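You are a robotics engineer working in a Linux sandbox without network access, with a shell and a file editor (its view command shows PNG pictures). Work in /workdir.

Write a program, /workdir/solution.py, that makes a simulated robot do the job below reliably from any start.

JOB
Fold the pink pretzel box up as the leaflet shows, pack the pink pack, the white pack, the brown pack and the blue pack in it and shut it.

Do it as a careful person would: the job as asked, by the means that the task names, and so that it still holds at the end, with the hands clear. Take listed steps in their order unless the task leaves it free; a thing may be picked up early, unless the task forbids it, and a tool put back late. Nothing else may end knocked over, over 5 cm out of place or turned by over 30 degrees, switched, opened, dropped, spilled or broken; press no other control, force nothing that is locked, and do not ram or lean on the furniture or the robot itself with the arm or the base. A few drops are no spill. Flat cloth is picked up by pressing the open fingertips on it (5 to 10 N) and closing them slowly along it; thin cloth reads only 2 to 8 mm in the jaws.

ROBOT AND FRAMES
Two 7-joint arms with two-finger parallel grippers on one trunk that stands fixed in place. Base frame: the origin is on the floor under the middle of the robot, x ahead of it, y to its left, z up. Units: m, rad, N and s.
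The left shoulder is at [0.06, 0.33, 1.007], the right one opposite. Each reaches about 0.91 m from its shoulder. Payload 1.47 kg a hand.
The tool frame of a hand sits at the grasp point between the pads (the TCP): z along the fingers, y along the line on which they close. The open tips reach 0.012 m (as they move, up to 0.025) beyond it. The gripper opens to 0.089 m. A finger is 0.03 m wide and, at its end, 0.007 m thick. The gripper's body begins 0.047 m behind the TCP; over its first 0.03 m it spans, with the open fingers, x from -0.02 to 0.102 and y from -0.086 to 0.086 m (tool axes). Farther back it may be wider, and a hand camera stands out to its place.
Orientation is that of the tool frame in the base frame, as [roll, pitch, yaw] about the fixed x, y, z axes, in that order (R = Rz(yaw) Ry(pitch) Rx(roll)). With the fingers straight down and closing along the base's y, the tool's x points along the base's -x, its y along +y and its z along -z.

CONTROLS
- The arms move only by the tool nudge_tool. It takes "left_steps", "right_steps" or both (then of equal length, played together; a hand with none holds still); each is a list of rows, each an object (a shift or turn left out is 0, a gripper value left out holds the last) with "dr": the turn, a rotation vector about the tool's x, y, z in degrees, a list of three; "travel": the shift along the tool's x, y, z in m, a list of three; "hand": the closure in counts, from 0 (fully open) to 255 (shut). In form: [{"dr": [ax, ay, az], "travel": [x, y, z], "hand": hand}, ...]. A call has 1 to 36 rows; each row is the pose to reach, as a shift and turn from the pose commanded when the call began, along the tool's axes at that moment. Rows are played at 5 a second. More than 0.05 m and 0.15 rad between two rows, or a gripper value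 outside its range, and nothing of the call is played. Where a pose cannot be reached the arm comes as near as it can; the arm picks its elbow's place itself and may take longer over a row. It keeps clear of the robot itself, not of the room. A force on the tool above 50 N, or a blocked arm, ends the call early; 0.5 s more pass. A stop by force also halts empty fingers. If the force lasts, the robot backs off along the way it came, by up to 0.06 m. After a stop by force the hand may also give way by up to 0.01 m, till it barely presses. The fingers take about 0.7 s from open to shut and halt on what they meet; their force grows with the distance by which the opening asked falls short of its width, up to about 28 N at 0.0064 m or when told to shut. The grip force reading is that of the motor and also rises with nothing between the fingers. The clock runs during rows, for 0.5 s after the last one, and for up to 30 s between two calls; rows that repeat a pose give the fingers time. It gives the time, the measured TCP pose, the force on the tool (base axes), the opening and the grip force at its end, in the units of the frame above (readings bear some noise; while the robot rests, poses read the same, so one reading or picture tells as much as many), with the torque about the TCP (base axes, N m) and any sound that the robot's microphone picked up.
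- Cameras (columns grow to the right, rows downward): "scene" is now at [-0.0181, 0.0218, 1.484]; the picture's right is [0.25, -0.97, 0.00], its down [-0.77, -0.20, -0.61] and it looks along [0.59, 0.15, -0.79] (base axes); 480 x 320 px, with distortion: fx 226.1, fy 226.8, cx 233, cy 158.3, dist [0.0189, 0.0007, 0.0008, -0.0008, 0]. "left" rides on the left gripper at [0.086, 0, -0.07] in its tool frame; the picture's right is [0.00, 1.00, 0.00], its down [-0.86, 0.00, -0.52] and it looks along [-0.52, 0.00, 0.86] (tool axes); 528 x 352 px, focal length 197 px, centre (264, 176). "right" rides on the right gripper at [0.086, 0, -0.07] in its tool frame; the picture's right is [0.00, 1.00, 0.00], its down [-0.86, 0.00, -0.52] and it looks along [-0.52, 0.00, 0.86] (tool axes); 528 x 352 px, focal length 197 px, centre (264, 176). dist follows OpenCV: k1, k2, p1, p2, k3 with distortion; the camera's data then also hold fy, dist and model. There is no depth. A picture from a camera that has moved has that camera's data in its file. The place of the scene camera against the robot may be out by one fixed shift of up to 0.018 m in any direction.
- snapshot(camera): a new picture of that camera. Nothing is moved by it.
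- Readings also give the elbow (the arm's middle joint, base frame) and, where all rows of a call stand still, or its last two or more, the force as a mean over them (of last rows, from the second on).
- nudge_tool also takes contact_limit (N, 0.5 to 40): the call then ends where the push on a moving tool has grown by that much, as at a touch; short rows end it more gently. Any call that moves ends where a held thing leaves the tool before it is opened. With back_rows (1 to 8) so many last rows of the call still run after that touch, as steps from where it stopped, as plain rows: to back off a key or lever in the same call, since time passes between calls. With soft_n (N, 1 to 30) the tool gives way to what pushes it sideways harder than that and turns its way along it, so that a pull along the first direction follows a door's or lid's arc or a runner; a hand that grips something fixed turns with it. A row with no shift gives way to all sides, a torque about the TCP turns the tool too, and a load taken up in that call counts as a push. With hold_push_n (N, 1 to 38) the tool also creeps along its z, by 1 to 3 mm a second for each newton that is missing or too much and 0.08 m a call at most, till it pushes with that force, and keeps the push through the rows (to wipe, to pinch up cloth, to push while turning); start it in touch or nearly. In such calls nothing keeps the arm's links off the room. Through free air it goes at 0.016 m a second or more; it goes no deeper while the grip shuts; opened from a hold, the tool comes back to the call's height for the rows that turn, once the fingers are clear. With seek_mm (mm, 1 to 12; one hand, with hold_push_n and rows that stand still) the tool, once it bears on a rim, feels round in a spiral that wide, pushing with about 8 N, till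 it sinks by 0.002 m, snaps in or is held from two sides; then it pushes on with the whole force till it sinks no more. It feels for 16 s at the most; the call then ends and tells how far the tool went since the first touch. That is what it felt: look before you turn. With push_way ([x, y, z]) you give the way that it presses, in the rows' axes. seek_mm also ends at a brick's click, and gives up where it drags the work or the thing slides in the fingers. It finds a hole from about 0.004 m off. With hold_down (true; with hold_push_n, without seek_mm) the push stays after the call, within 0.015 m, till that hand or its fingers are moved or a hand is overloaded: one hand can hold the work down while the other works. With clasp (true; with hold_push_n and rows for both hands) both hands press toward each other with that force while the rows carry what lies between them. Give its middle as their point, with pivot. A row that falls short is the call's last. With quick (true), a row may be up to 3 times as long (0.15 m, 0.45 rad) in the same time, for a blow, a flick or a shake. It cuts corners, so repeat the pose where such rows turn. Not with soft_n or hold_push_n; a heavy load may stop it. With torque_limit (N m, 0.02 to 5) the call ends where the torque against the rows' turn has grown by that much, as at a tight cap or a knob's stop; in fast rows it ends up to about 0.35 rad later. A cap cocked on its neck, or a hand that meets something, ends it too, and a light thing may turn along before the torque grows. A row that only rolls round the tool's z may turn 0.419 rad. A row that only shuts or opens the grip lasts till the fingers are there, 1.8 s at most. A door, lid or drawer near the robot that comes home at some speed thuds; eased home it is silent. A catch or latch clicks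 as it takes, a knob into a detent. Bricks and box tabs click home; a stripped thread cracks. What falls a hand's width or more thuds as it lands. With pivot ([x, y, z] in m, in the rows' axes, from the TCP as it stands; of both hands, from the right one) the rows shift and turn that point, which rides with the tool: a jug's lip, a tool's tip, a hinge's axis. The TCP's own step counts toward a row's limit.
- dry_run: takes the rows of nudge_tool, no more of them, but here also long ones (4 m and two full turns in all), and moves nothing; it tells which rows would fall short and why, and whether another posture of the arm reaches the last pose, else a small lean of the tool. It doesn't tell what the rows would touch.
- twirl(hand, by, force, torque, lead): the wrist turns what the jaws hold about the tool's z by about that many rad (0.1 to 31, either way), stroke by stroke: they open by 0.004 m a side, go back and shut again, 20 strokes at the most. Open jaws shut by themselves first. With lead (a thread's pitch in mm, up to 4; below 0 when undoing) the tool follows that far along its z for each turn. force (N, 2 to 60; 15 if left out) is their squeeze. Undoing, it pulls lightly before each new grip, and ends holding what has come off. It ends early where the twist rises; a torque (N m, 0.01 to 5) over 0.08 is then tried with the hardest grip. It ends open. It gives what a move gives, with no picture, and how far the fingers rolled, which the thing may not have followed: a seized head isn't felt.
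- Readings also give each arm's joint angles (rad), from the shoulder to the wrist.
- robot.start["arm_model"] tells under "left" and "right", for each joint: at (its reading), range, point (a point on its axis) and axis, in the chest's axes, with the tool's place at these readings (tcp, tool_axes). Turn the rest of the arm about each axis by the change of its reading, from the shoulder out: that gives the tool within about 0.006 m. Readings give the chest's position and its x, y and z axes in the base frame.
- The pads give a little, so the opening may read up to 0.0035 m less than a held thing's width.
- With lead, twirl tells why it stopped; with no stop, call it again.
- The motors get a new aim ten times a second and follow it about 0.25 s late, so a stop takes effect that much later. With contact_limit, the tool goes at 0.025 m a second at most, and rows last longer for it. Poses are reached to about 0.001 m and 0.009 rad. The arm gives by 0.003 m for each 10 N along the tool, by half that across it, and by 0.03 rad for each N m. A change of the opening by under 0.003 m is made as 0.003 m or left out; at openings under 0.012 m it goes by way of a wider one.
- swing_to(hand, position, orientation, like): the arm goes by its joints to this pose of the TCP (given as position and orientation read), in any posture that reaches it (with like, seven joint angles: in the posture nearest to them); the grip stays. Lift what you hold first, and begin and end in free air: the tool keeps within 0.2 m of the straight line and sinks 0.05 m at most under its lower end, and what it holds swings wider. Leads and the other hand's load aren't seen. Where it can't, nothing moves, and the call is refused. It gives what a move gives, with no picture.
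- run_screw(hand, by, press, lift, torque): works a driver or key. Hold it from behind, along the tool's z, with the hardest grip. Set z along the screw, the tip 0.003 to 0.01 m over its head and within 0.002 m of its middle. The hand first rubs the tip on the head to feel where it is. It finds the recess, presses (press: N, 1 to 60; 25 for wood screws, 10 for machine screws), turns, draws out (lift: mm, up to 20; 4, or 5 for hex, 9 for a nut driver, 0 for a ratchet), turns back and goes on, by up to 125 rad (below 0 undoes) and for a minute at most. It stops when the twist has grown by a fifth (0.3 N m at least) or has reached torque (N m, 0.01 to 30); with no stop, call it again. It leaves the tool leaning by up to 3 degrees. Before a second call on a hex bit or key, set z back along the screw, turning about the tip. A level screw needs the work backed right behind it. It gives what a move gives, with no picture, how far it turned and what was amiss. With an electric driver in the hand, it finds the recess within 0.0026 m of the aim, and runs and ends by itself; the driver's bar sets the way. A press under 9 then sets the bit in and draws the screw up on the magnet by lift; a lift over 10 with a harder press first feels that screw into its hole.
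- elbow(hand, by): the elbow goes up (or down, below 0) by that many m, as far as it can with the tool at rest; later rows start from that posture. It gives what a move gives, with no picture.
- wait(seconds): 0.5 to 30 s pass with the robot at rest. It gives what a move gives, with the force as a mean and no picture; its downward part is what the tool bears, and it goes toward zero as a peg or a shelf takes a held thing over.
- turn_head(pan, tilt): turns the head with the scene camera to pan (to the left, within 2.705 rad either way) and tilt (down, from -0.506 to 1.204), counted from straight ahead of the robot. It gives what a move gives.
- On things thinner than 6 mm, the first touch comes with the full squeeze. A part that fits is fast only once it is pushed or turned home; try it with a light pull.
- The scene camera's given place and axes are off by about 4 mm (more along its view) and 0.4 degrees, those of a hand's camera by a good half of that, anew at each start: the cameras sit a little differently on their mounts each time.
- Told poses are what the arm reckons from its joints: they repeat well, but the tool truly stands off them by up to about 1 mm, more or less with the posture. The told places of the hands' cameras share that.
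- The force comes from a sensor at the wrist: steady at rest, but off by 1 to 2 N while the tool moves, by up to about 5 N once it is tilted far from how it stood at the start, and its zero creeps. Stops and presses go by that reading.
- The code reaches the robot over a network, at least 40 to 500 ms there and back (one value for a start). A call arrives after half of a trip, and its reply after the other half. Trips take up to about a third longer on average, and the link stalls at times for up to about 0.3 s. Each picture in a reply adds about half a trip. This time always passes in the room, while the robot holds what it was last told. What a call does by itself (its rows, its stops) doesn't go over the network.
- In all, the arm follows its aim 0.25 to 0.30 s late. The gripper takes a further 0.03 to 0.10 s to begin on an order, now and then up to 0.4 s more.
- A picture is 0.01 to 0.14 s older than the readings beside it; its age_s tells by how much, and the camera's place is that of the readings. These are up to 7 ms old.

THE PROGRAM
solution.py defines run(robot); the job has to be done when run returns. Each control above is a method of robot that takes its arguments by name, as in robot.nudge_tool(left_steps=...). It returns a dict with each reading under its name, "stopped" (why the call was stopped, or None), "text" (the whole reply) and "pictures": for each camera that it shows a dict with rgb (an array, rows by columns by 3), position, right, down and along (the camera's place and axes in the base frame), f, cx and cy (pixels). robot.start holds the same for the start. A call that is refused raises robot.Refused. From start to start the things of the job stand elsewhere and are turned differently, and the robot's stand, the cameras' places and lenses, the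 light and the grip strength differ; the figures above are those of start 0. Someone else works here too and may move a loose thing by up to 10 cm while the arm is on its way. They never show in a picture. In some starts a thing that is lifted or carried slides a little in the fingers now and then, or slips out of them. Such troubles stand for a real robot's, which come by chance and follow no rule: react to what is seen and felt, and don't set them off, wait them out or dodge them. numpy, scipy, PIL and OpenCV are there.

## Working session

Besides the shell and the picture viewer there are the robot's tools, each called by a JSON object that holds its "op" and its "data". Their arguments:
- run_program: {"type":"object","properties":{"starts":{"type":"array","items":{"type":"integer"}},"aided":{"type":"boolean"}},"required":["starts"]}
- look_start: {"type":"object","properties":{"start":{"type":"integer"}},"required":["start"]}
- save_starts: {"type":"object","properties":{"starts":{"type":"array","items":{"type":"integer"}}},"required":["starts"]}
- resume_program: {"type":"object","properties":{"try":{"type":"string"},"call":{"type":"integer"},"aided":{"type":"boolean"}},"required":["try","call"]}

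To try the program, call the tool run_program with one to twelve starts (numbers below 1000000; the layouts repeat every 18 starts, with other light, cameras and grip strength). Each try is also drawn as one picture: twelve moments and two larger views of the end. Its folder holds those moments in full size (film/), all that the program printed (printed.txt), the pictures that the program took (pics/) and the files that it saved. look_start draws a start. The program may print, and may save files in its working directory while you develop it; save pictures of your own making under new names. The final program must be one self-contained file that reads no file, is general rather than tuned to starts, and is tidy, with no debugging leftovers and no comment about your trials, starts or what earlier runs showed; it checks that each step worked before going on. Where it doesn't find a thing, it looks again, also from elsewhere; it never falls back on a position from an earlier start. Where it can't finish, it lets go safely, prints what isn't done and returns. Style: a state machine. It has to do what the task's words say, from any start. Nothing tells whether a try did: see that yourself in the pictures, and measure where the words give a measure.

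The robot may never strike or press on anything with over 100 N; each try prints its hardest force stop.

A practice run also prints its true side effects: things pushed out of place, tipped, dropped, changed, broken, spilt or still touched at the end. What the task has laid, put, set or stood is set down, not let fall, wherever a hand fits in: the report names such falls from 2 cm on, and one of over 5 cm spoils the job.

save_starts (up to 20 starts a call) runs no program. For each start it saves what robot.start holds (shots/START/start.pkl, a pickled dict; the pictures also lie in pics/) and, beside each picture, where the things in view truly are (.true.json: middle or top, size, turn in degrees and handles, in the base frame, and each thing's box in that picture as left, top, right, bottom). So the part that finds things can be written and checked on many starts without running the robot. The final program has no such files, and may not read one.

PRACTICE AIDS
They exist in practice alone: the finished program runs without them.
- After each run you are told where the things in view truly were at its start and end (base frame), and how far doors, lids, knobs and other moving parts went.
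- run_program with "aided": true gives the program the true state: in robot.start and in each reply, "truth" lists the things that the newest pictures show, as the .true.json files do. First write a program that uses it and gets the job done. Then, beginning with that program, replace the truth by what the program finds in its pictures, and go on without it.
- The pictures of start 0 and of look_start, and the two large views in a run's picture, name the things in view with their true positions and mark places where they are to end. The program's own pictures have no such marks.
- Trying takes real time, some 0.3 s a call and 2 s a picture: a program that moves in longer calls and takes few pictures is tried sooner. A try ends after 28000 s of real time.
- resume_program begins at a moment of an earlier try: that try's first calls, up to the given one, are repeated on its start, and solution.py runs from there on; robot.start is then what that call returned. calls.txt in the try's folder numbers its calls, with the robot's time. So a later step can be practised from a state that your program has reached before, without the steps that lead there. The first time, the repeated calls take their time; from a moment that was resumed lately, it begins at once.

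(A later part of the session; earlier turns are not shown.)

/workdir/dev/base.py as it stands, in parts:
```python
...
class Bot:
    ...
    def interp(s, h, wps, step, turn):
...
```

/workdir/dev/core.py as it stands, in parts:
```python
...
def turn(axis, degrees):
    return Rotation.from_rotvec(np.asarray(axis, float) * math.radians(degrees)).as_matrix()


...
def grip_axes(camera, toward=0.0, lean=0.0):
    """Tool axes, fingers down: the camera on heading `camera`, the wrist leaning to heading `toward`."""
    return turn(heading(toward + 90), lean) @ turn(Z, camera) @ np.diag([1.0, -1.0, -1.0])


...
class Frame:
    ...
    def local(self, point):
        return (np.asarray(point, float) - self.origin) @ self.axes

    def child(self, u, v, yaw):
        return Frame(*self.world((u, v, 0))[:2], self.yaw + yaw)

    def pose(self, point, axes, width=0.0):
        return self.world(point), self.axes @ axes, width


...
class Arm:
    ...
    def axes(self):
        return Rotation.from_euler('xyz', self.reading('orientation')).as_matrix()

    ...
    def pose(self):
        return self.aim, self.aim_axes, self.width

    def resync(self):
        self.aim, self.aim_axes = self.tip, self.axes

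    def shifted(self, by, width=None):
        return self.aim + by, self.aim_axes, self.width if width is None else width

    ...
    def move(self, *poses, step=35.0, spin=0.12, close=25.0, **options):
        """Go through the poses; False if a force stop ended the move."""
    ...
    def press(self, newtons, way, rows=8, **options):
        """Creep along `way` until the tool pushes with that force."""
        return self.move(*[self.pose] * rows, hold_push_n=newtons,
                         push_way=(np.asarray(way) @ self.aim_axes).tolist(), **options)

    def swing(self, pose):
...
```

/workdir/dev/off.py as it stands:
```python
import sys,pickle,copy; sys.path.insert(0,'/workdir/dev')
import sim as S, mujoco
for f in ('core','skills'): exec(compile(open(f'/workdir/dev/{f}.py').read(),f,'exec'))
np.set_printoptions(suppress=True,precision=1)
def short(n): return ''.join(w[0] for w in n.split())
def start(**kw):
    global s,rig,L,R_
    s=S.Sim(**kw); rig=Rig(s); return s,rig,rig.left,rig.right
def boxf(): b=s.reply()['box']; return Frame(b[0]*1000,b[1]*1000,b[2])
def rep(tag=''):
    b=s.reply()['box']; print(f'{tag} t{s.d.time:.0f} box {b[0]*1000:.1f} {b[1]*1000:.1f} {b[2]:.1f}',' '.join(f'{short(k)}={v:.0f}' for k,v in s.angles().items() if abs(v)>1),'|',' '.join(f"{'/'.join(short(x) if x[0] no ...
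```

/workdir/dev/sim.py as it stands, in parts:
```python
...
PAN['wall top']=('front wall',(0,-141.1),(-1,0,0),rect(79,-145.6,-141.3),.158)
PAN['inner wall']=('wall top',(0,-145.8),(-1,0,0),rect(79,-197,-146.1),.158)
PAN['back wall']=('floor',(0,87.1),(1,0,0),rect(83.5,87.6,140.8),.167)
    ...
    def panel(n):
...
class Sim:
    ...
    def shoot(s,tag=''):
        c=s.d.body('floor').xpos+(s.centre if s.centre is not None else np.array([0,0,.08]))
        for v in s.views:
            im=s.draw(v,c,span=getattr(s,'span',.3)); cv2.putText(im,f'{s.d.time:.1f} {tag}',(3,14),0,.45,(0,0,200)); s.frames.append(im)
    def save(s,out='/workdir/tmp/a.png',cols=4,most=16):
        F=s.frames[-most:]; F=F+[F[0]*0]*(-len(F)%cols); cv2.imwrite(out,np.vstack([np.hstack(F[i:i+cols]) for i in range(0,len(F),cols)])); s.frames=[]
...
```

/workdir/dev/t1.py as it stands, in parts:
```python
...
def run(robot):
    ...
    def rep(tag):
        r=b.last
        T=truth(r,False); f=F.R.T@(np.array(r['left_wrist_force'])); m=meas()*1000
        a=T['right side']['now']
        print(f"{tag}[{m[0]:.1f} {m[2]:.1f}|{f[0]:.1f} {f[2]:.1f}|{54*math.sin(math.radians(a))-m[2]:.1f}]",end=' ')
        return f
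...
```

View /workdir/tmp/a.png

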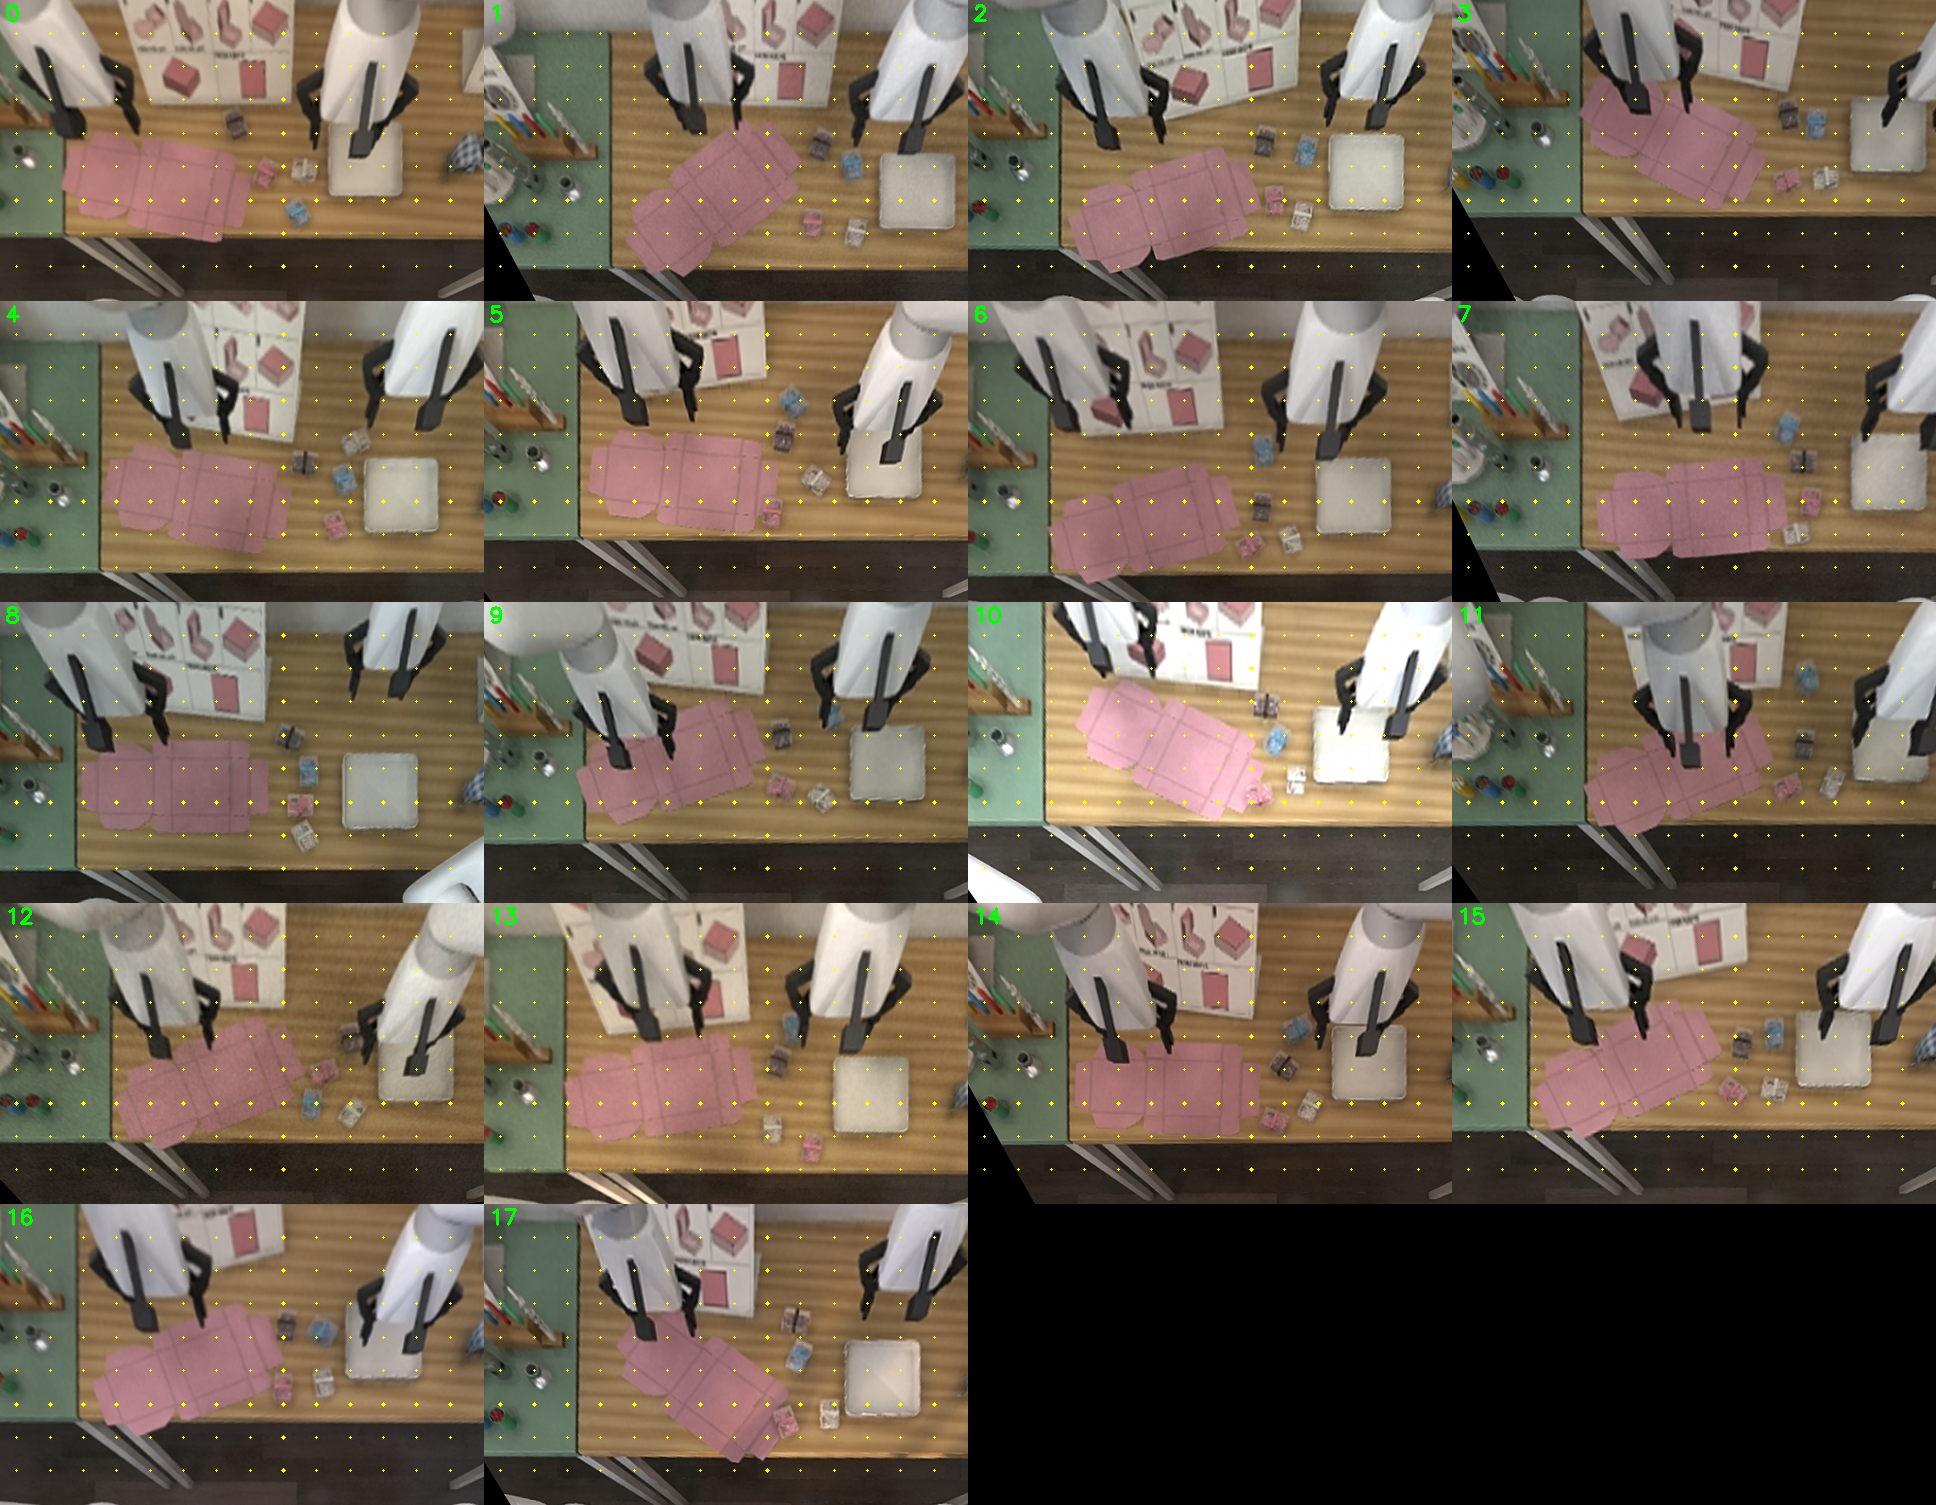

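```bash
cd /workdir
cat > dev/skills.py <<'EOF'


PAD = 15.2


def hold(arm, box, u, v, toward, lean=30.0):
    """Pin the card to the table with the shut fingers."""
    R = grip_axes(toward + 180, toward, lean)
    over = lambda z: box.pose(np.array([u, v, z]) + R[:, 0] * PAD, R)
    arm.swing(over(110))
    arm.move(over(22))
    arm.move(over(6), step=6)
    arm.press(18, -Z, hold_down=True)


def let_go(arm):
    arm.move(arm.shifted(Z * 12), step=6)
    arm.resync()
    arm.move(arm.shifted(Z * 90))


def lift_edge(arm, hinge, length, camera, degrees=31):
    """Crease a flat panel a little: carry its edge up by friction. `hinge` has x along the flat panel."""
    R = grip_axes(camera, 180, 32)
    corner = turn(Y, -32) @ X * 5.5
    at = lambda r, z: hinge.pose(np.array([r, 0, z]) + corner, R)
    arm.swing(at(length + 8, 90))
    arm.move(at(length + 6, 22))
    arm.move(at(length + 5, 3), step=6)
    arm.press(2, -Z)
    arm.press(4, hinge.axes @ -X, rows=10)
    radius, _, z0 = hinge.local(arm.tip) - corner
    angles = np.radians(np.linspace(3, degrees, 9))
    arm.move(*[at(54.5 * (math.cos(a) - 1) * length / 54 + radius, z0 + length * math.sin(a)) for a in angles])
    carried = arm.force @ hinge.axes[:, 0]
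    arm.move(arm.shifted(hinge.axes @ np.array([22, 0, -4])), step=8)
    arm.resync()
    return radius, carried


def against_panel(length, degrees):
    """Where the upright finger's corner stands (out from the hinge, up) when it holds a panel at that angle."""
    cos, sin = math.cos(math.radians(degrees)), math.sin(math.radians(degrees))
    if degrees <= 90:
        return np.array([length * cos + 0.8 * sin, length * sin - np.interp(degrees, (40, 90), (7, 14))])
    return np.array([(length - 14) * cos + 0.8 * sin, (length - 14) * sin + 0.8 - 0.8 * cos])


def touch_edge(arm, hinge, length, camera, first):
    """Set the flat side of the finger against the raised edge of a panel; gives how far off it was met."""
    R = grip_axes(camera)
    at = lambda r, z: hinge.pose((r + PAD, 0, z), R)
    r, z = against_panel(length, first)
    low = z if first <= 0 else max(z, 1.5)
    arm.swing(at(r + 10, 70))
    arm.move(at(r + 10, low + 18))
    arm.move(at(r + 10, low), at(r + 4, low), step=6)
    arm.press(2.5, hinge.axes @ -X)
    return at, np.array([np.clip(hinge.local(arm.tip)[0] - PAD - r, -4, 4), low - z])


def fold_panel(arm, hinge, length, camera, first, last):
    at, off = touch_edge(arm, hinge, length, camera, first)
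    arm.move(*[at(*against_panel(length, a) + off * np.interp(a, (35, 80), (1, 0)))
               for a in np.linspace(first, last, 26)[1:]])
    force = arm.force
    arm.move(*[at(*against_panel(length, a)) for a in np.arange(last, 85, -15)], at(12, length + 20))
    arm.resync()
    return off, force


def fold_ear(arm, box, su, sv, last=166):
    """Sweep an ear round its hinge into the box."""
    R = grip_axes(0)
    def at(degrees, z=18.0):
        cos, sin = math.cos(math.radians(degrees)), math.sin(math.radians(degrees))
        across = np.interp(degrees, (80, 100), (PAD, -PAD))
        u = np.interp(degrees, (0, 90, 170), (90, 88, 89)) - 44 * sin + across * 1.0
        return box.pose((su * u, sv * (84.8 + 44 * cos + 11), z), R)
    arm.move(at(-22, 75))
    arm.move(at(-22), step=20)
    arm.move(*[at(a) for a in np.linspace(-10, last, 20)], step=12)
    yield
    arm.move(at(135), at(125, 75), step=15)
EOF
cat > tmp/e1.py <<'EOF'
exec(open('/workdir/dev/off.py').read())
s,rig,L,R=start(box=(.45,.08,0),edge=.355)
B=boxf()
hold(R,B,0,-45,270,35); rep('hold')
H=B.child(83.5,50,0)
print(lift_edge(L,H,54,90)); rep('lift')
s.views=['v']; 
print(fold_panel(L,H,54,0,9,148)); rep('fold')
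H=B.child(-83.5,50,180)
print(fold_panel(L,H,54,180,0,148)); rep('fold')
s.views=['z']; s.film=1.0
for su in (-1,1):
    for _ in fold_ear(L,B,su,1): rep('in')
    rep('ear')
s.save(most=18,cols=6)
EOF
time python3 tmp/e1.py
```

```text
hold t7 box 450.1 80.0 0.0  | Rfin/f:22.2 
(np.float64(56.36208349855949), np.float64(1.2843939953051329))
lift t20 box 450.0 80.0 0.0 rs=9 | Rfin/f:14.9 Lfin/w:4.3 Lfin/rs:3.9 
(array([-0. ,  0.1]), array([ 0. , -0. ,  2.9]))
fold t34 box 450.0 80.0 0.2 rs=79 | Rfin/f:15.0 Lfin/rs:8.3 f/rfe:2.9 f/rbe:3.0 fw/rfe:0.9 bw/rbe:0.9 
(array([-0.,  0.]), array([-0.1, -0. ,  2.9]))
fold t48 box 451.0 79.7 -0.8 ls=78 rs=79 | Rfin/f:14.9 Lfin/ls:16.3 f/lfe:2.4 f/lbe:2.5 fw/lfe:0.8 bw/lbe:0.9 
in t55 box 458.8 71.3 -5.4 ls=59 lbe=179 rs=79 | Rfin/f:16.4 Lfin/lbe:16.5 f/lbe:9.5 
ear t57 box 458.7 71.5 -5.4 ls=79 lbe=99 rs=79 | Rfin/f:14.8 Lfin/lbe:1.0 
in t60 box 458.9 71.9 -4.9 ls=79 lbe=98 rs=98 rbe=-2 fw=-3 bw=18 l=-18 | Rfin/f:62.6 Lfin/rbe:134.4 bw/rbe:63.3 
ear t61 box 462.4 72.9 -14.9 ls=79 lbe=99 rs=164 rfe=-35 | Rfin/f:68.7 bw/rbe:46.8 Lfin/rbe:150.2 f/rfe:16.2 f/rbe:81.7 l/rbe:5.9 
real	0m22.226s
user	0m22.173s
sys	0m0.092s
```

```bash
cd /workdir; sed -i 's/np.interp(degrees, (40, 90), (7, 14))/np.interp(degrees, (0, 50, 60, 90), (7.5, 6, 6, 14))/; s/np.interp(a, (35, 80), (1, 0))/np.interp(a, (55, 90), (1, 0))/' dev/skills.py
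cat > tmp/e2.py <<'EOF'
exec(open('/workdir/dev/off.py').read())
s,rig,L,R=start(box=(.45,.08,0),edge=.355,angles={'left side':(78,78),'right side':(78,78)})
B=boxf()
hold(R,B,0,-45,270,35); rep('hold')
L.swing(B.pose((-100,130,80),grip_axes(0)))
s.views=['v','i']; s.film=.8; s.span=.22; s.centre=np.array([-.06,.08,.04])
for su in (-1,):
    for _ in fold_ear(L,B,su,1): rep('in')
    s.film=0
    rep('ear')
s.save(most=12,cols=4)
EOF
time python3 tmp/e2.py
```

```text
hold t7 box 450.1 80.0 0.0 ls=78 rs=78 | Rfin/f:22.5 
in t17 box 450.6 79.8 -0.3 ls=66 lbe=164 rs=78 | Rfin/f:16.0 Lfin/lbe:7.3 f/lbe:5.0 
ear t18 box 450.5 79.9 -0.4 ls=78 lbe=90 rs=78 | Rfin/f:15.3 Lfin/lbe:0.9 
real	0m6.316s
user	0m6.270s
sys	0m0.110s
```

View /workdir/tmp/a.png

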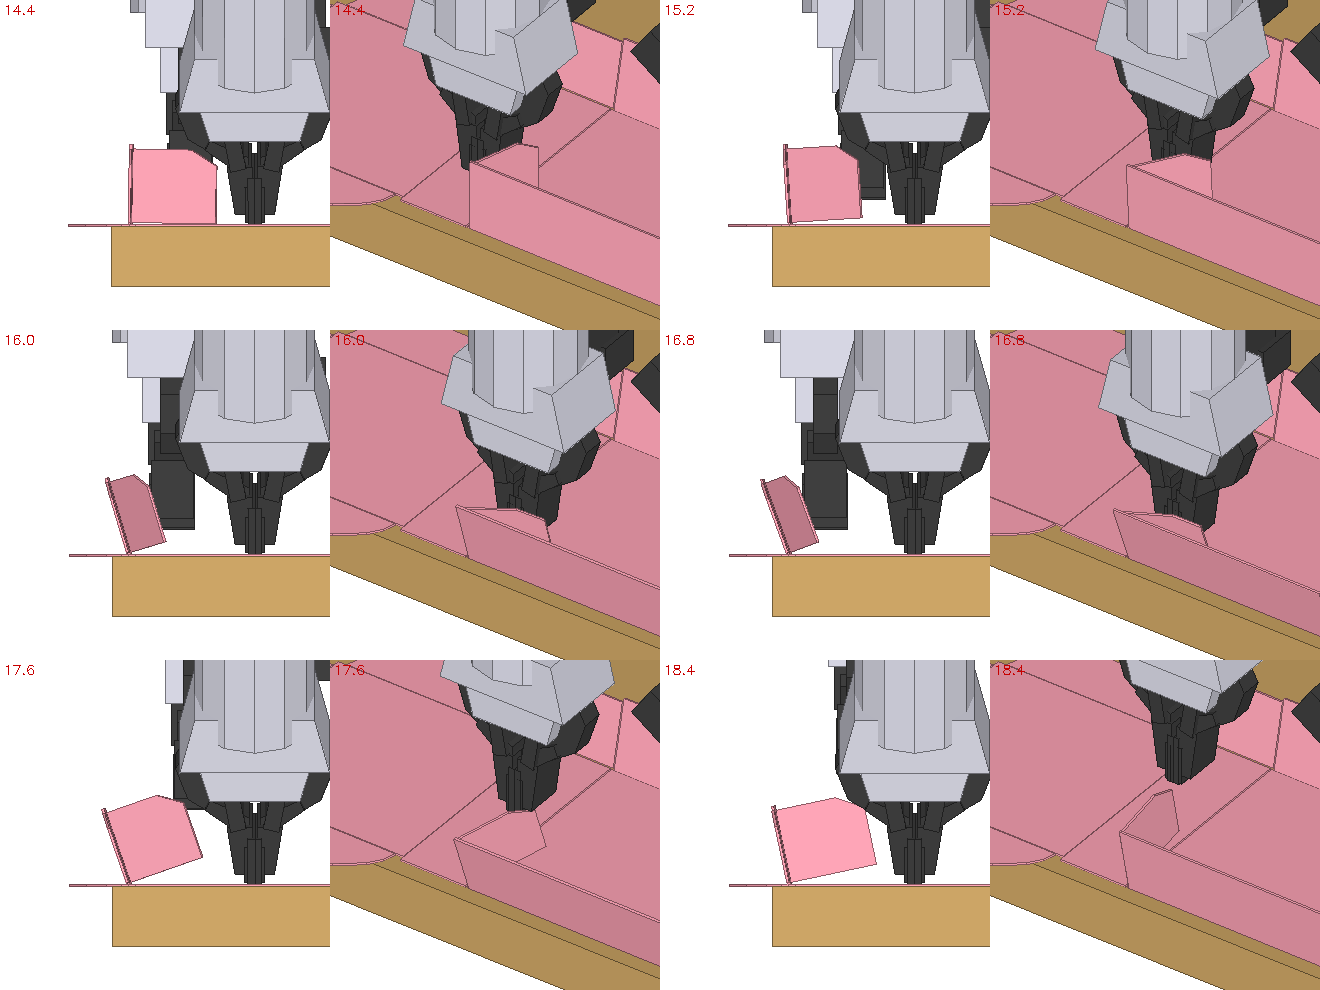

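```bash
cd /workdir; python3 - <<'EOF'
s=open('dev/skills.py').read()
s=s[:s.index('def fold_ear')]+'''def fold_ear(arm, box, su, sv, last=166):
    """Sweep an ear round its hinge into the box."""
    R = grip_axes(0)
    def at(degrees, lift=0.0):
        cos, sin = math.cos(math.radians(degrees)), math.sin(math.radians(degrees))
        u = 89 - 42 * sin + np.interp(degrees, (40, 85), (PAD, -PAD))
        z = np.interp(degrees, (20, 90, 150), (12, 30, 22))
        return box.pose((su * u, sv * (84.8 + 42 * cos + 13), z + lift), R)
    arm.move(at(-22, 68))
    arm.move(at(-22), step=20)
    arm.move(*[at(a) for a in np.linspace(-10, last, 20)], step=12)
    yield
    arm.move(at(135), at(120, 55), step=15)


def raise_front(arm, box):
    hinge = box.child(0, -145.8, -90)
    at, off = touch_edge(arm, hinge, 51.5, 0, 9)
    R = grip_axes(270)
    to = lambda v, z: box.pose((0, v - PAD, z), R)
    arm.move(*[at(*against_panel(51.5, a) + off) for a in np.linspace(9, 45, 8)[1:]])
    arm.move(to(-172, 42), to(-155, 55), to(-135, 60), to(-115, 55), to(-100, 40), to(-88, 35), step=8)
    yield
    arm.move(to(-88, 60), to(-80, 70), to(-60, 62), step=8)
    yield
    arm.move(to(-60, 130))
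    yield


def roll_front(arm, box):
    R = grip_axes(0)
    def at(v, z, width):
        return box.pose((0, v - width / 2, z), R, width)
    arm.swing(at(-150, 130, 0))
    arm.move(at(-145, 70, 50))
    arm.move(at(-110, 72, 50), at(-75, 72, 50), at(-58, 62, 50), at(-50, 45, 50), step=8)
    yield
    arm.move(at(-50, 38, 38), at(-60, 22, 28), step=5, close=5)
    yield
    arm.move(at(-81.5, 15, 6.5), step=4, close=4)
    yield
    arm.move(at(-75, 15, 20), at(-75, 90, 20))
    yield
'''
open('dev/skills.py','w').write(s)
EOF
cat > tmp/e3.py <<'EOF'
exec(open('/workdir/dev/off.py').read())
s,rig,L,R=start(box=(.45,.08,0),edge=.355,angles={'left side':(78,78),'right side':(78,78),'left back ear':(90,90),'right back ear':(90,90),'inner wall':(9,9)})
B=boxf()
hold(L,B,0,30,90,25); rep('hold')
R.swing(B.pose((-100,-130,80),grip_axes(0)))
for su in (-1,1):
    for _ in fold_ear(R,B,su,-1,160): rep('in')
    rep('ear')
s.span=.2; s.centre=np.array([0,-.11,.07])
for _ in raise_front(R,B): rep('raise'); s.shoot()
s.film=1
for _ in roll_front(R,B): rep('roll'); s.shoot()
s.save(most=20,cols=5)
EOF
time python3 tmp/e3.py
```

```text
hold t7 box 449.9 80.0 -0.0 ls=78 lbe=90 rs=78 rbe=90 iw=8 | Lfin/f:22.2 
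in t16 box 449.1 81.5 -0.1 ls=79 lfe=142 lbe=90 rs=78 rbe=90 iw=8 | Lfin/f:49.3 Rfin/lfe:0.6 Lbody/Rbody:49.3 
ear t18 box 449.3 81.0 -0.1 ls=78 lfe=77 lbe=90 rs=78 rbe=90 iw=8 | Lfin/f:74.2 Rfin/lfe:0.5 Lbody/Rbody:76.0 
in t22 box 449.1 80.6 -0.7 ls=78 lfe=77 lbe=90 rs=22 rfe=-1 rbe=90 iw=8 | Lfin/f:35.3 Lbody/Rbody:49.5 Lbody/Rfin:101.9 Rfin/rfe:2.6 
ear t24 box 448.4 81.0 -0.7 ls=78 lfe=77 lbe=90 rs=78 rbe=90 iw=8 | Lfin/f:14.9 Rfin/rfe:2.5 Lbody/Rbody:16.2 
raise t37 box 448.2 81.1 -0.7 ls=78 lfe=77 lbe=90 rs=78 rbe=90 wt=17 iw=13 | Lfin/f:15.0 Rfin/iw:6.0 fw/rfe:0.9 
raise t39 box 448.2 81.1 -0.7 ls=78 lfe=77 lbe=90 rs=78 rbe=90 wt=17 iw=13 | Lfin/f:14.9 
raise t40 box 448.2 81.1 -0.7 ls=78 lfe=77 lbe=90 rs=78 rbe=90 wt=17 iw=13 | Lfin/f:14.9 
roll t46 box 448.1 82.3 -0.8 ls=78 lfe=77 lbe=90 rs=78 rbe=90 wt=17 iw=13 | Lfin/f:55.5 Lbody/Rfin:48.3 
roll t47 box 447.8 84.4 -0.8 ls=78 lfe=77 lbe=90 rs=78 rbe=90 fw=1 wt=17 iw=13 bw=2 l=-2 | Lfin/f:112.2 Lbody/Rfin:94.4 fw/rfe:0.1 
roll t49 box 447.6 84.0 -0.8 ls=78 lfe=77 lbe=90 rs=78 rbe=90 wt=17 iw=13 | Lfin/f:139.8 fw/rfe:0.1 Lbody/Rfin:112.9 Lbody/Rbody:25.0 
roll t50 box 447.7 82.4 -0.8 ls=78 lfe=77 lbe=90 rs=78 rbe=90 wt=17 iw=13 | Lfin/f:23.9 Lbody/Rbody:25.4 Lbody/Rfin:54.1 
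real	0m12.772s
user	0m12.821s
sys	0m0.075s
```

View /workdir/tmp/a.png

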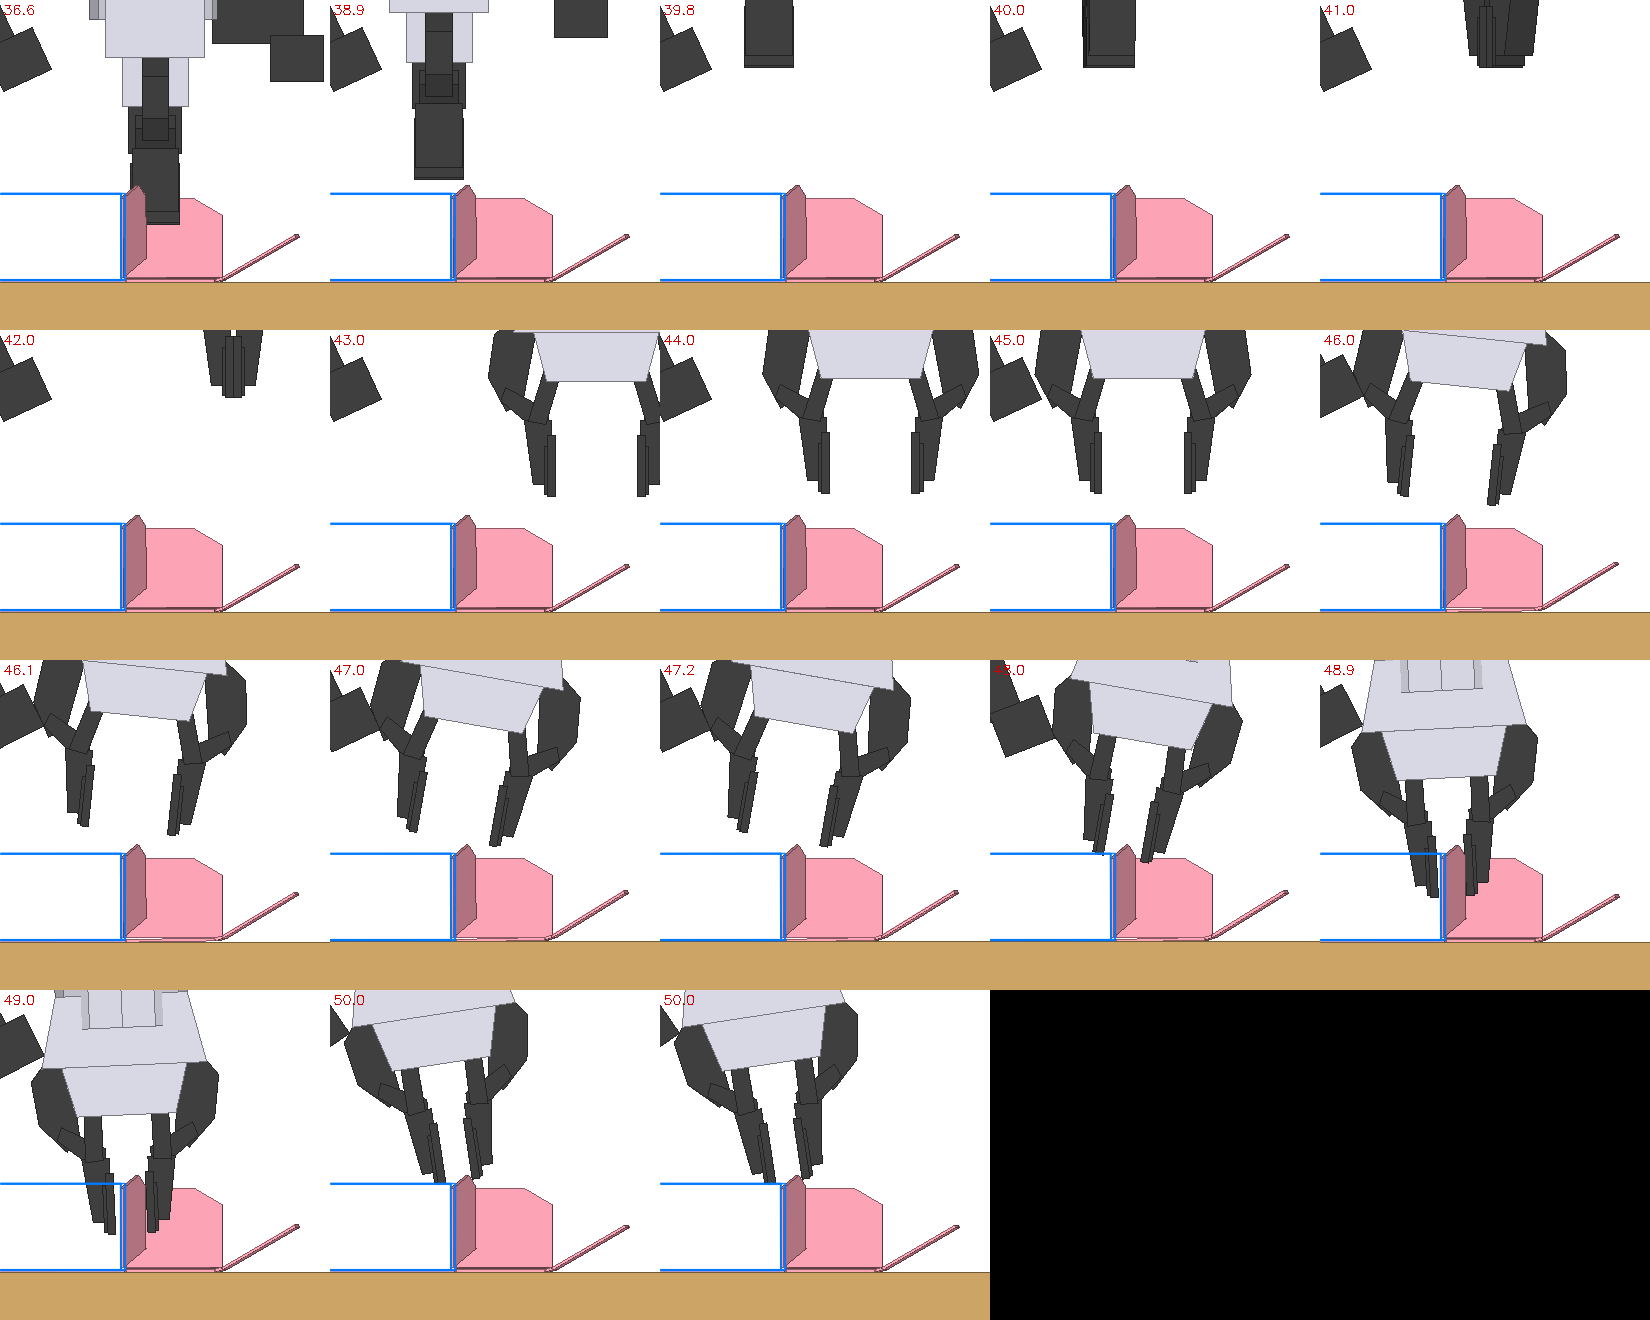

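```bash
cd /workdir; python3 - <<'EOF'
s=open('dev/skills.py').read()
s=s.replace('''    R = grip_axes(toward + 180, toward, lean)
    over = lambda z: box.pose(np.array([u, v, z]) + R[:, 0] * PAD, R)''','''    R = grip_axes(0, toward, lean)
    over = lambda z: box.pose((u, v, z + 3), R)''')
s=s[:s.index('def raise_front')]+'''def chain_end(lengths, angles):
    """Where the end of a row of panels lies, out from the first hinge and up."""
    total = np.radians(np.cumsum(angles))
    return np.array([np.dot(lengths, np.cos(total)), np.dot(lengths, np.sin(total))])


def raise_front(arm, box):
    hinge = box.child(0, -87.1, -90)
    at, off = touch_edge(arm, hinge, 110, 0, 1.5)
    curl = [chain_end((54, 4.7, 51.3), (a - 4, a, a + 4)) for a in np.linspace(4, 27, 10)]
    arm.move(*[at(*(end + (off[0], -4 - end[1] * 0.1))) for end in curl], step=8)
    yield
    arm.move(at(35, 55), at(15, 42), at(0.5, 35), step=8)
    yield
    arm.move(at(0, 62), at(-8, 70), at(-28, 62), step=8)
    yield
    arm.move(at(-28, 130))
    yield


'''+s[s.index('def roll_front'):]
open('dev/skills.py','w').write(s)
EOF
sed -i "s/'inner wall':(9,9)/'inner wall':(4,4)/; s/hold(L,B,0,30,90,25)/hold(L,B,0,45,90,30)/" tmp/e3.py; time python3 tmp/e3.py
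```

```text
hold t7 box 450.0 79.6 0.0 ls=78 lbe=90 rs=78 rbe=90 iw=3 | Lfin/f:20.6 
in t16 box 450.0 79.2 0.0 ls=73 lfe=157 lbe=90 rs=78 rbe=90 iw=3 | Lfin/f:20.4 Rfin/lfe:0.6 
ear t18 box 450.0 79.2 0.0 ls=78 lfe=86 lbe=90 rs=78 rbe=90 iw=3 | Lfin/f:19.8 Rfin/lfe:0.6 
in t26 box 450.0 79.2 0.0 ls=78 lfe=86 lbe=90 rs=73 rfe=157 rbe=90 iw=3 | Lfin/f:19.8 Rfin/rfe:0.6 
ear t27 box 450.0 79.2 0.0 ls=78 lfe=86 lbe=90 rs=78 rfe=85 rbe=90 iw=3 | Lfin/f:19.8 Rfin/rfe:0.6 
raise t38 box 450.0 79.3 0.0 ls=78 lfe=86 lbe=90 rs=78 rfe=85 rbe=90 fw=10 wt=39 iw=37 | Lfin/f:20.2 Rfin/iw:9.9 
raise t41 box 450.0 79.3 0.0 ls=79 lfe=90 lbe=90 rs=79 rfe=90 rbe=90 fw=22 wt=78 iw=70 | Lfin/f:19.9 Rfin/iw:0.8 
raise t43 box 450.0 79.2 0.0 ls=78 lfe=86 lbe=90 rs=78 rfe=85 rbe=90 fw=6 wt=38 iw=33 | Lfin/f:19.8 Rfin/iw:0.8 
raise t44 box 450.0 79.2 0.0 ls=78 lfe=86 lbe=90 rs=78 rfe=85 rbe=90 fw=6 wt=38 iw=33 | Lfin/f:19.8 
roll t51 box 450.0 79.2 0.0 ls=78 lfe=86 lbe=90 rs=78 rfe=85 rbe=90 fw=6 wt=38 iw=33 | Lfin/f:19.8 
roll t53 box 450.0 79.2 0.0 ls=78 lfe=86 lbe=90 rs=78 rfe=85 rbe=90 fw=6 wt=38 iw=33 | Lfin/f:19.7 
roll t54 box 450.0 79.2 0.0 ls=78 lfe=86 lbe=90 rs=78 rfe=85 rbe=90 fw=6 wt=38 iw=33 | Lfin/f:19.7 
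roll t56 box 450.0 79.2 0.0 ls=78 lfe=86 lbe=90 rs=78 rfe=85 rbe=90 fw=6 wt=38 iw=33 | Lfin/f:19.7 
real	0m12.036s
user	0m11.985s
sys	0m0.101s
```

View /workdir/tmp/a.png

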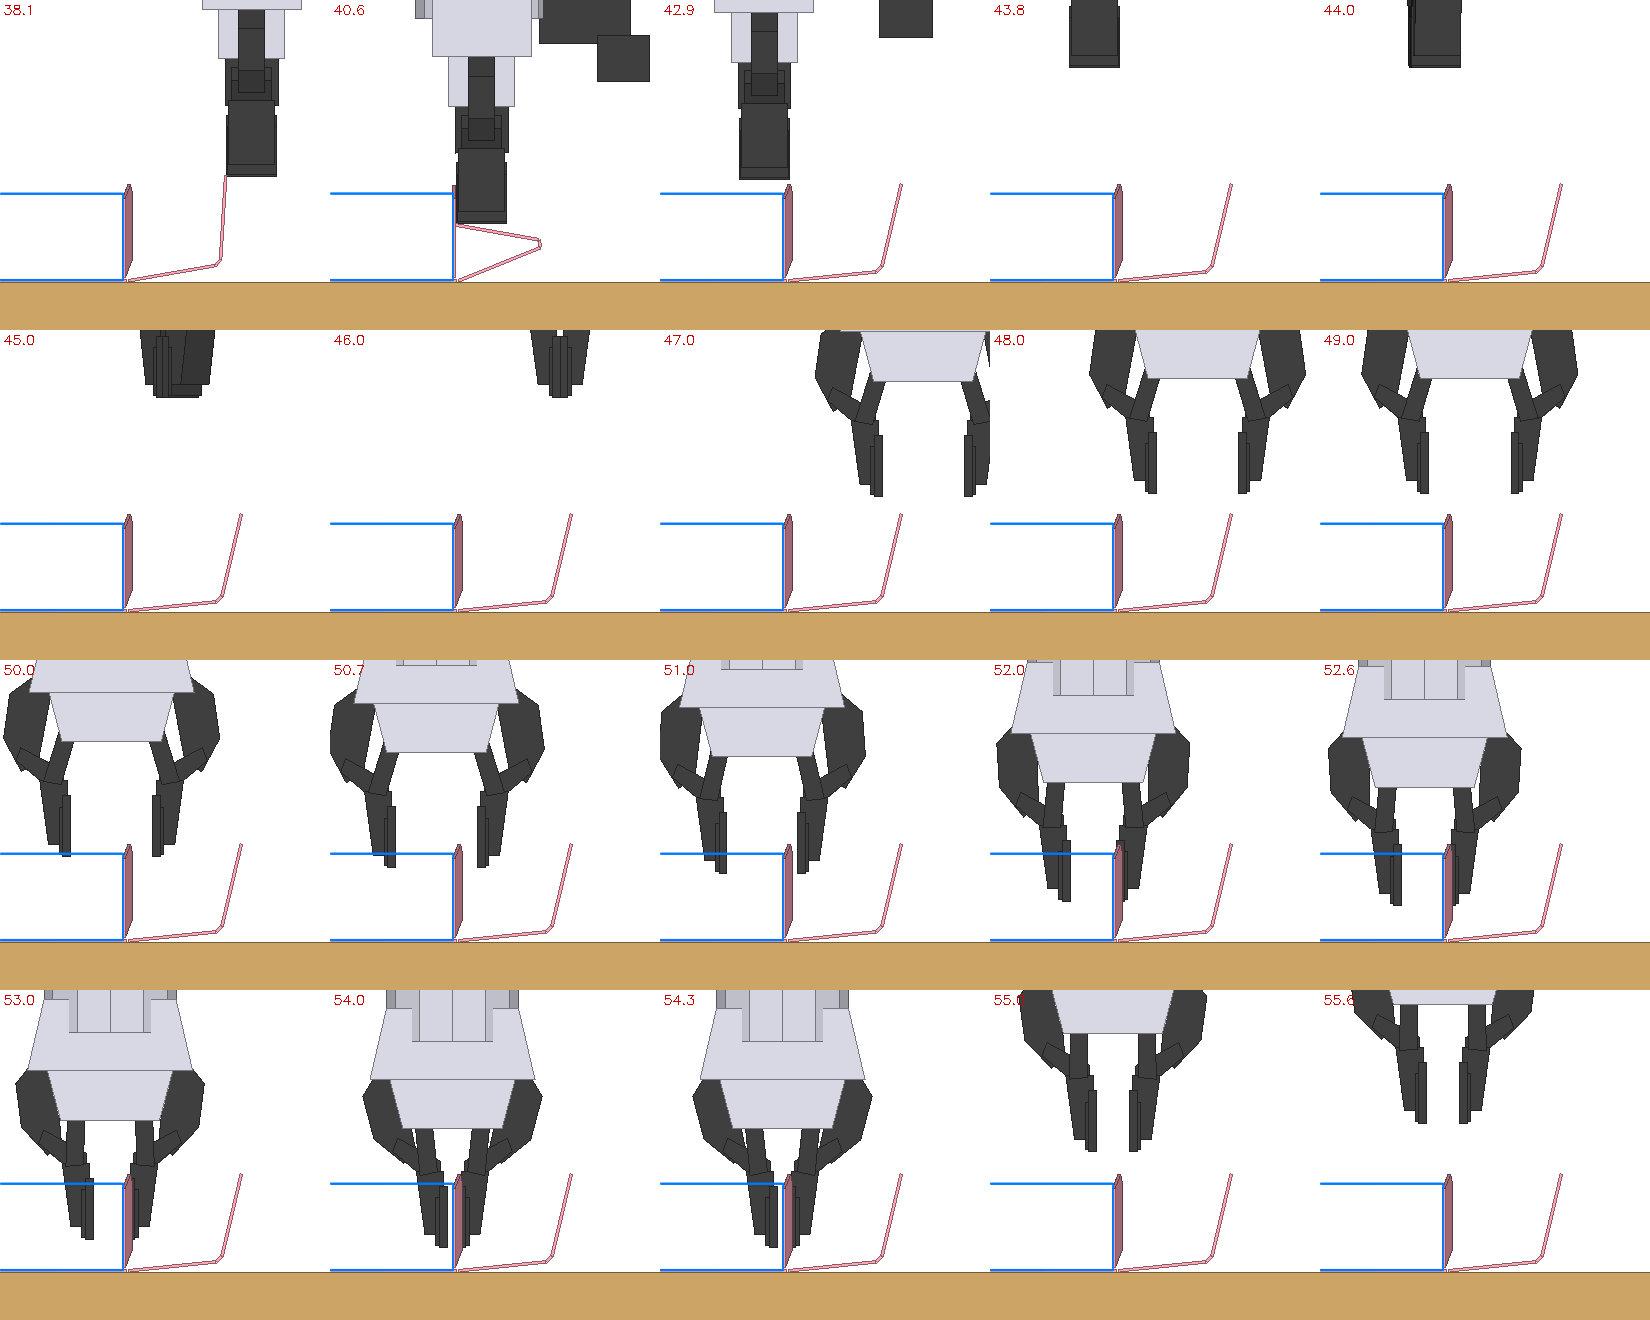

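```bash
cd /workdir; python3 - <<'EOF'
s=open('dev/skills.py').read()
s=s[:s.index('def raise_front')]+'''def roll_front(arm, box, camera=90):
    hinge = box.child(0, -87.1, -90)
    def at(r, z, lean=0.0, width=OPEN):
        """The inner corner of the outer finger at r, z."""
        return hinge.pose(np.array([r, 0, z]) - turn(Y, lean) @ X * width / 2, grip_axes(camera, 0, lean), width)
    arm.swing(at(122, 110, 3))
    arm.move(at(122, 80, 3), at(120, 20, 3))
    arm.move(at(118, 1.2, 3), at(114, 1.2, 3), step=6)
    arm.press(2.5, hinge.axes @ -X)
    off = np.clip(hinge.local(arm.tip)[0] + OPEN / 2 - 109.5, -3, 3)
    curl = [chain_end((54, 4.7, 51.3), (a * 0.3, a, a)) for a in np.linspace(4, 38, 10)]
    arm.move(*[at(r + off, z - 4 - z * 0.08, 3) for r, z in curl], step=8)
    yield
    arm.move(at(72, 45, 3), at(66, 4, 3), step=10)
    yield
    arc = [(a, np.interp(a, (5, 60, 90), (56, 52, 40))) for a in np.linspace(5, 90, 14)]
    arm.move(*[at(r * math.cos(math.radians(a)) + 0.8, r * math.sin(math.radians(a)), a * 0.42) for a, r in arc], step=8)
    yield
    arm.move(at(0.8, 36, 38, 45), close=8)
    yield
    arm.move(at(0.8, 28, 20, 28), at(0.8, 18, 0, 14), step=5, close=4)
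    yield
    arm.move(at(0.8, 18, 0, 6.5), close=4)
    yield
    arm.move(at(8, 18, 0, 22), at(8, 90, 0, 22))
    yield
'''
open('dev/skills.py','w').write(s)
EOF
cat > tmp/e3.py <<'EOF'
exec(open('/workdir/dev/off.py').read())
s,rig,L,R=start(box=(.45,.08,0),edge=.355,angles={'left side':(78,78),'right side':(78,78),'left back ear':(90,90),'right back ear':(90,90),'left front ear':(86,86),'right front ear':(86,86),'inner wall':(4,4)})
B=boxf()
hold(L,B,0,45,90,30); rep('hold')
s.span=.2; s.centre=np.array([0,-.11,.07])
for _ in roll_front(R,B): rep('roll'); s.shoot(); s.film=1
s.save(most=20,cols=5)
EOF
time python3 tmp/e3.py
```

```text
hold t7 box 450.0 79.6 0.0 ls=78 lfe=86 lbe=90 rs=78 rfe=86 rbe=90 iw=3 | Lfin/f:20.6 
roll t18 box 450.0 79.2 0.0 ls=78 lfe=86 lbe=90 rs=78 rfe=86 rbe=90 fw=3 wt=44 iw=43 | Lfin/f:20.4 Rfin/iw:4.4 
roll t20 box 450.0 79.2 0.0 ls=78 lfe=86 lbe=90 rs=78 rfe=86 rbe=90 wt=28 iw=50 | Lfin/f:19.9 Rfin/iw:6.0 
roll t24 box 450.0 80.0 0.0 ls=86 lfe=106 lbe=90 rs=86 rfe=106 rbe=90 fw=68 wt=118 iw=-16 | Lfin/f:20.5 Rfin/iw:9.4 iw/lfe:0.5 iw/rfe:0.5 Rfin/wt:62.3 
roll t25 box 450.0 81.6 0.0 ls=87 lfe=87 lbe=90 rs=87 rfe=87 rbe=90 fw=50 wt=134 iw=-27 | Lfin/f:22.8 iw/lfe:0.4 iw/rfe:0.5 Rfin/wt:110.6 Rfin/fw:4.8 
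roll t27 box 450.0 80.9 0.0 ls=77 lfe=100 lbe=90 rs=77 rfe=100 rbe=90 fw=18 wt=114 iw=52 | Lfin/f:24.6 iw/lfe:3.1 iw/rfe:3.1 Rfin/wt:63.8 Rfin/iw:49.9 
roll t28 box 450.0 79.7 0.0 ls=78 lfe=86 lbe=90 rs=78 rfe=86 rbe=90 wt=95 iw=63 | Lfin/f:21.8 Rfin/iw:6.9 iw/lfe:0.4 iw/rfe:0.4 
roll t30 box 450.0 78.6 0.0 ls=79 lfe=90 lbe=90 rs=79 rfe=90 rbe=90 fw=27 wt=83 iw=48 | Lfin/f:19.2 Rfin/iw:17.3 
real	0m8.601s
user	0m8.652s
sys	0m0.069s
```

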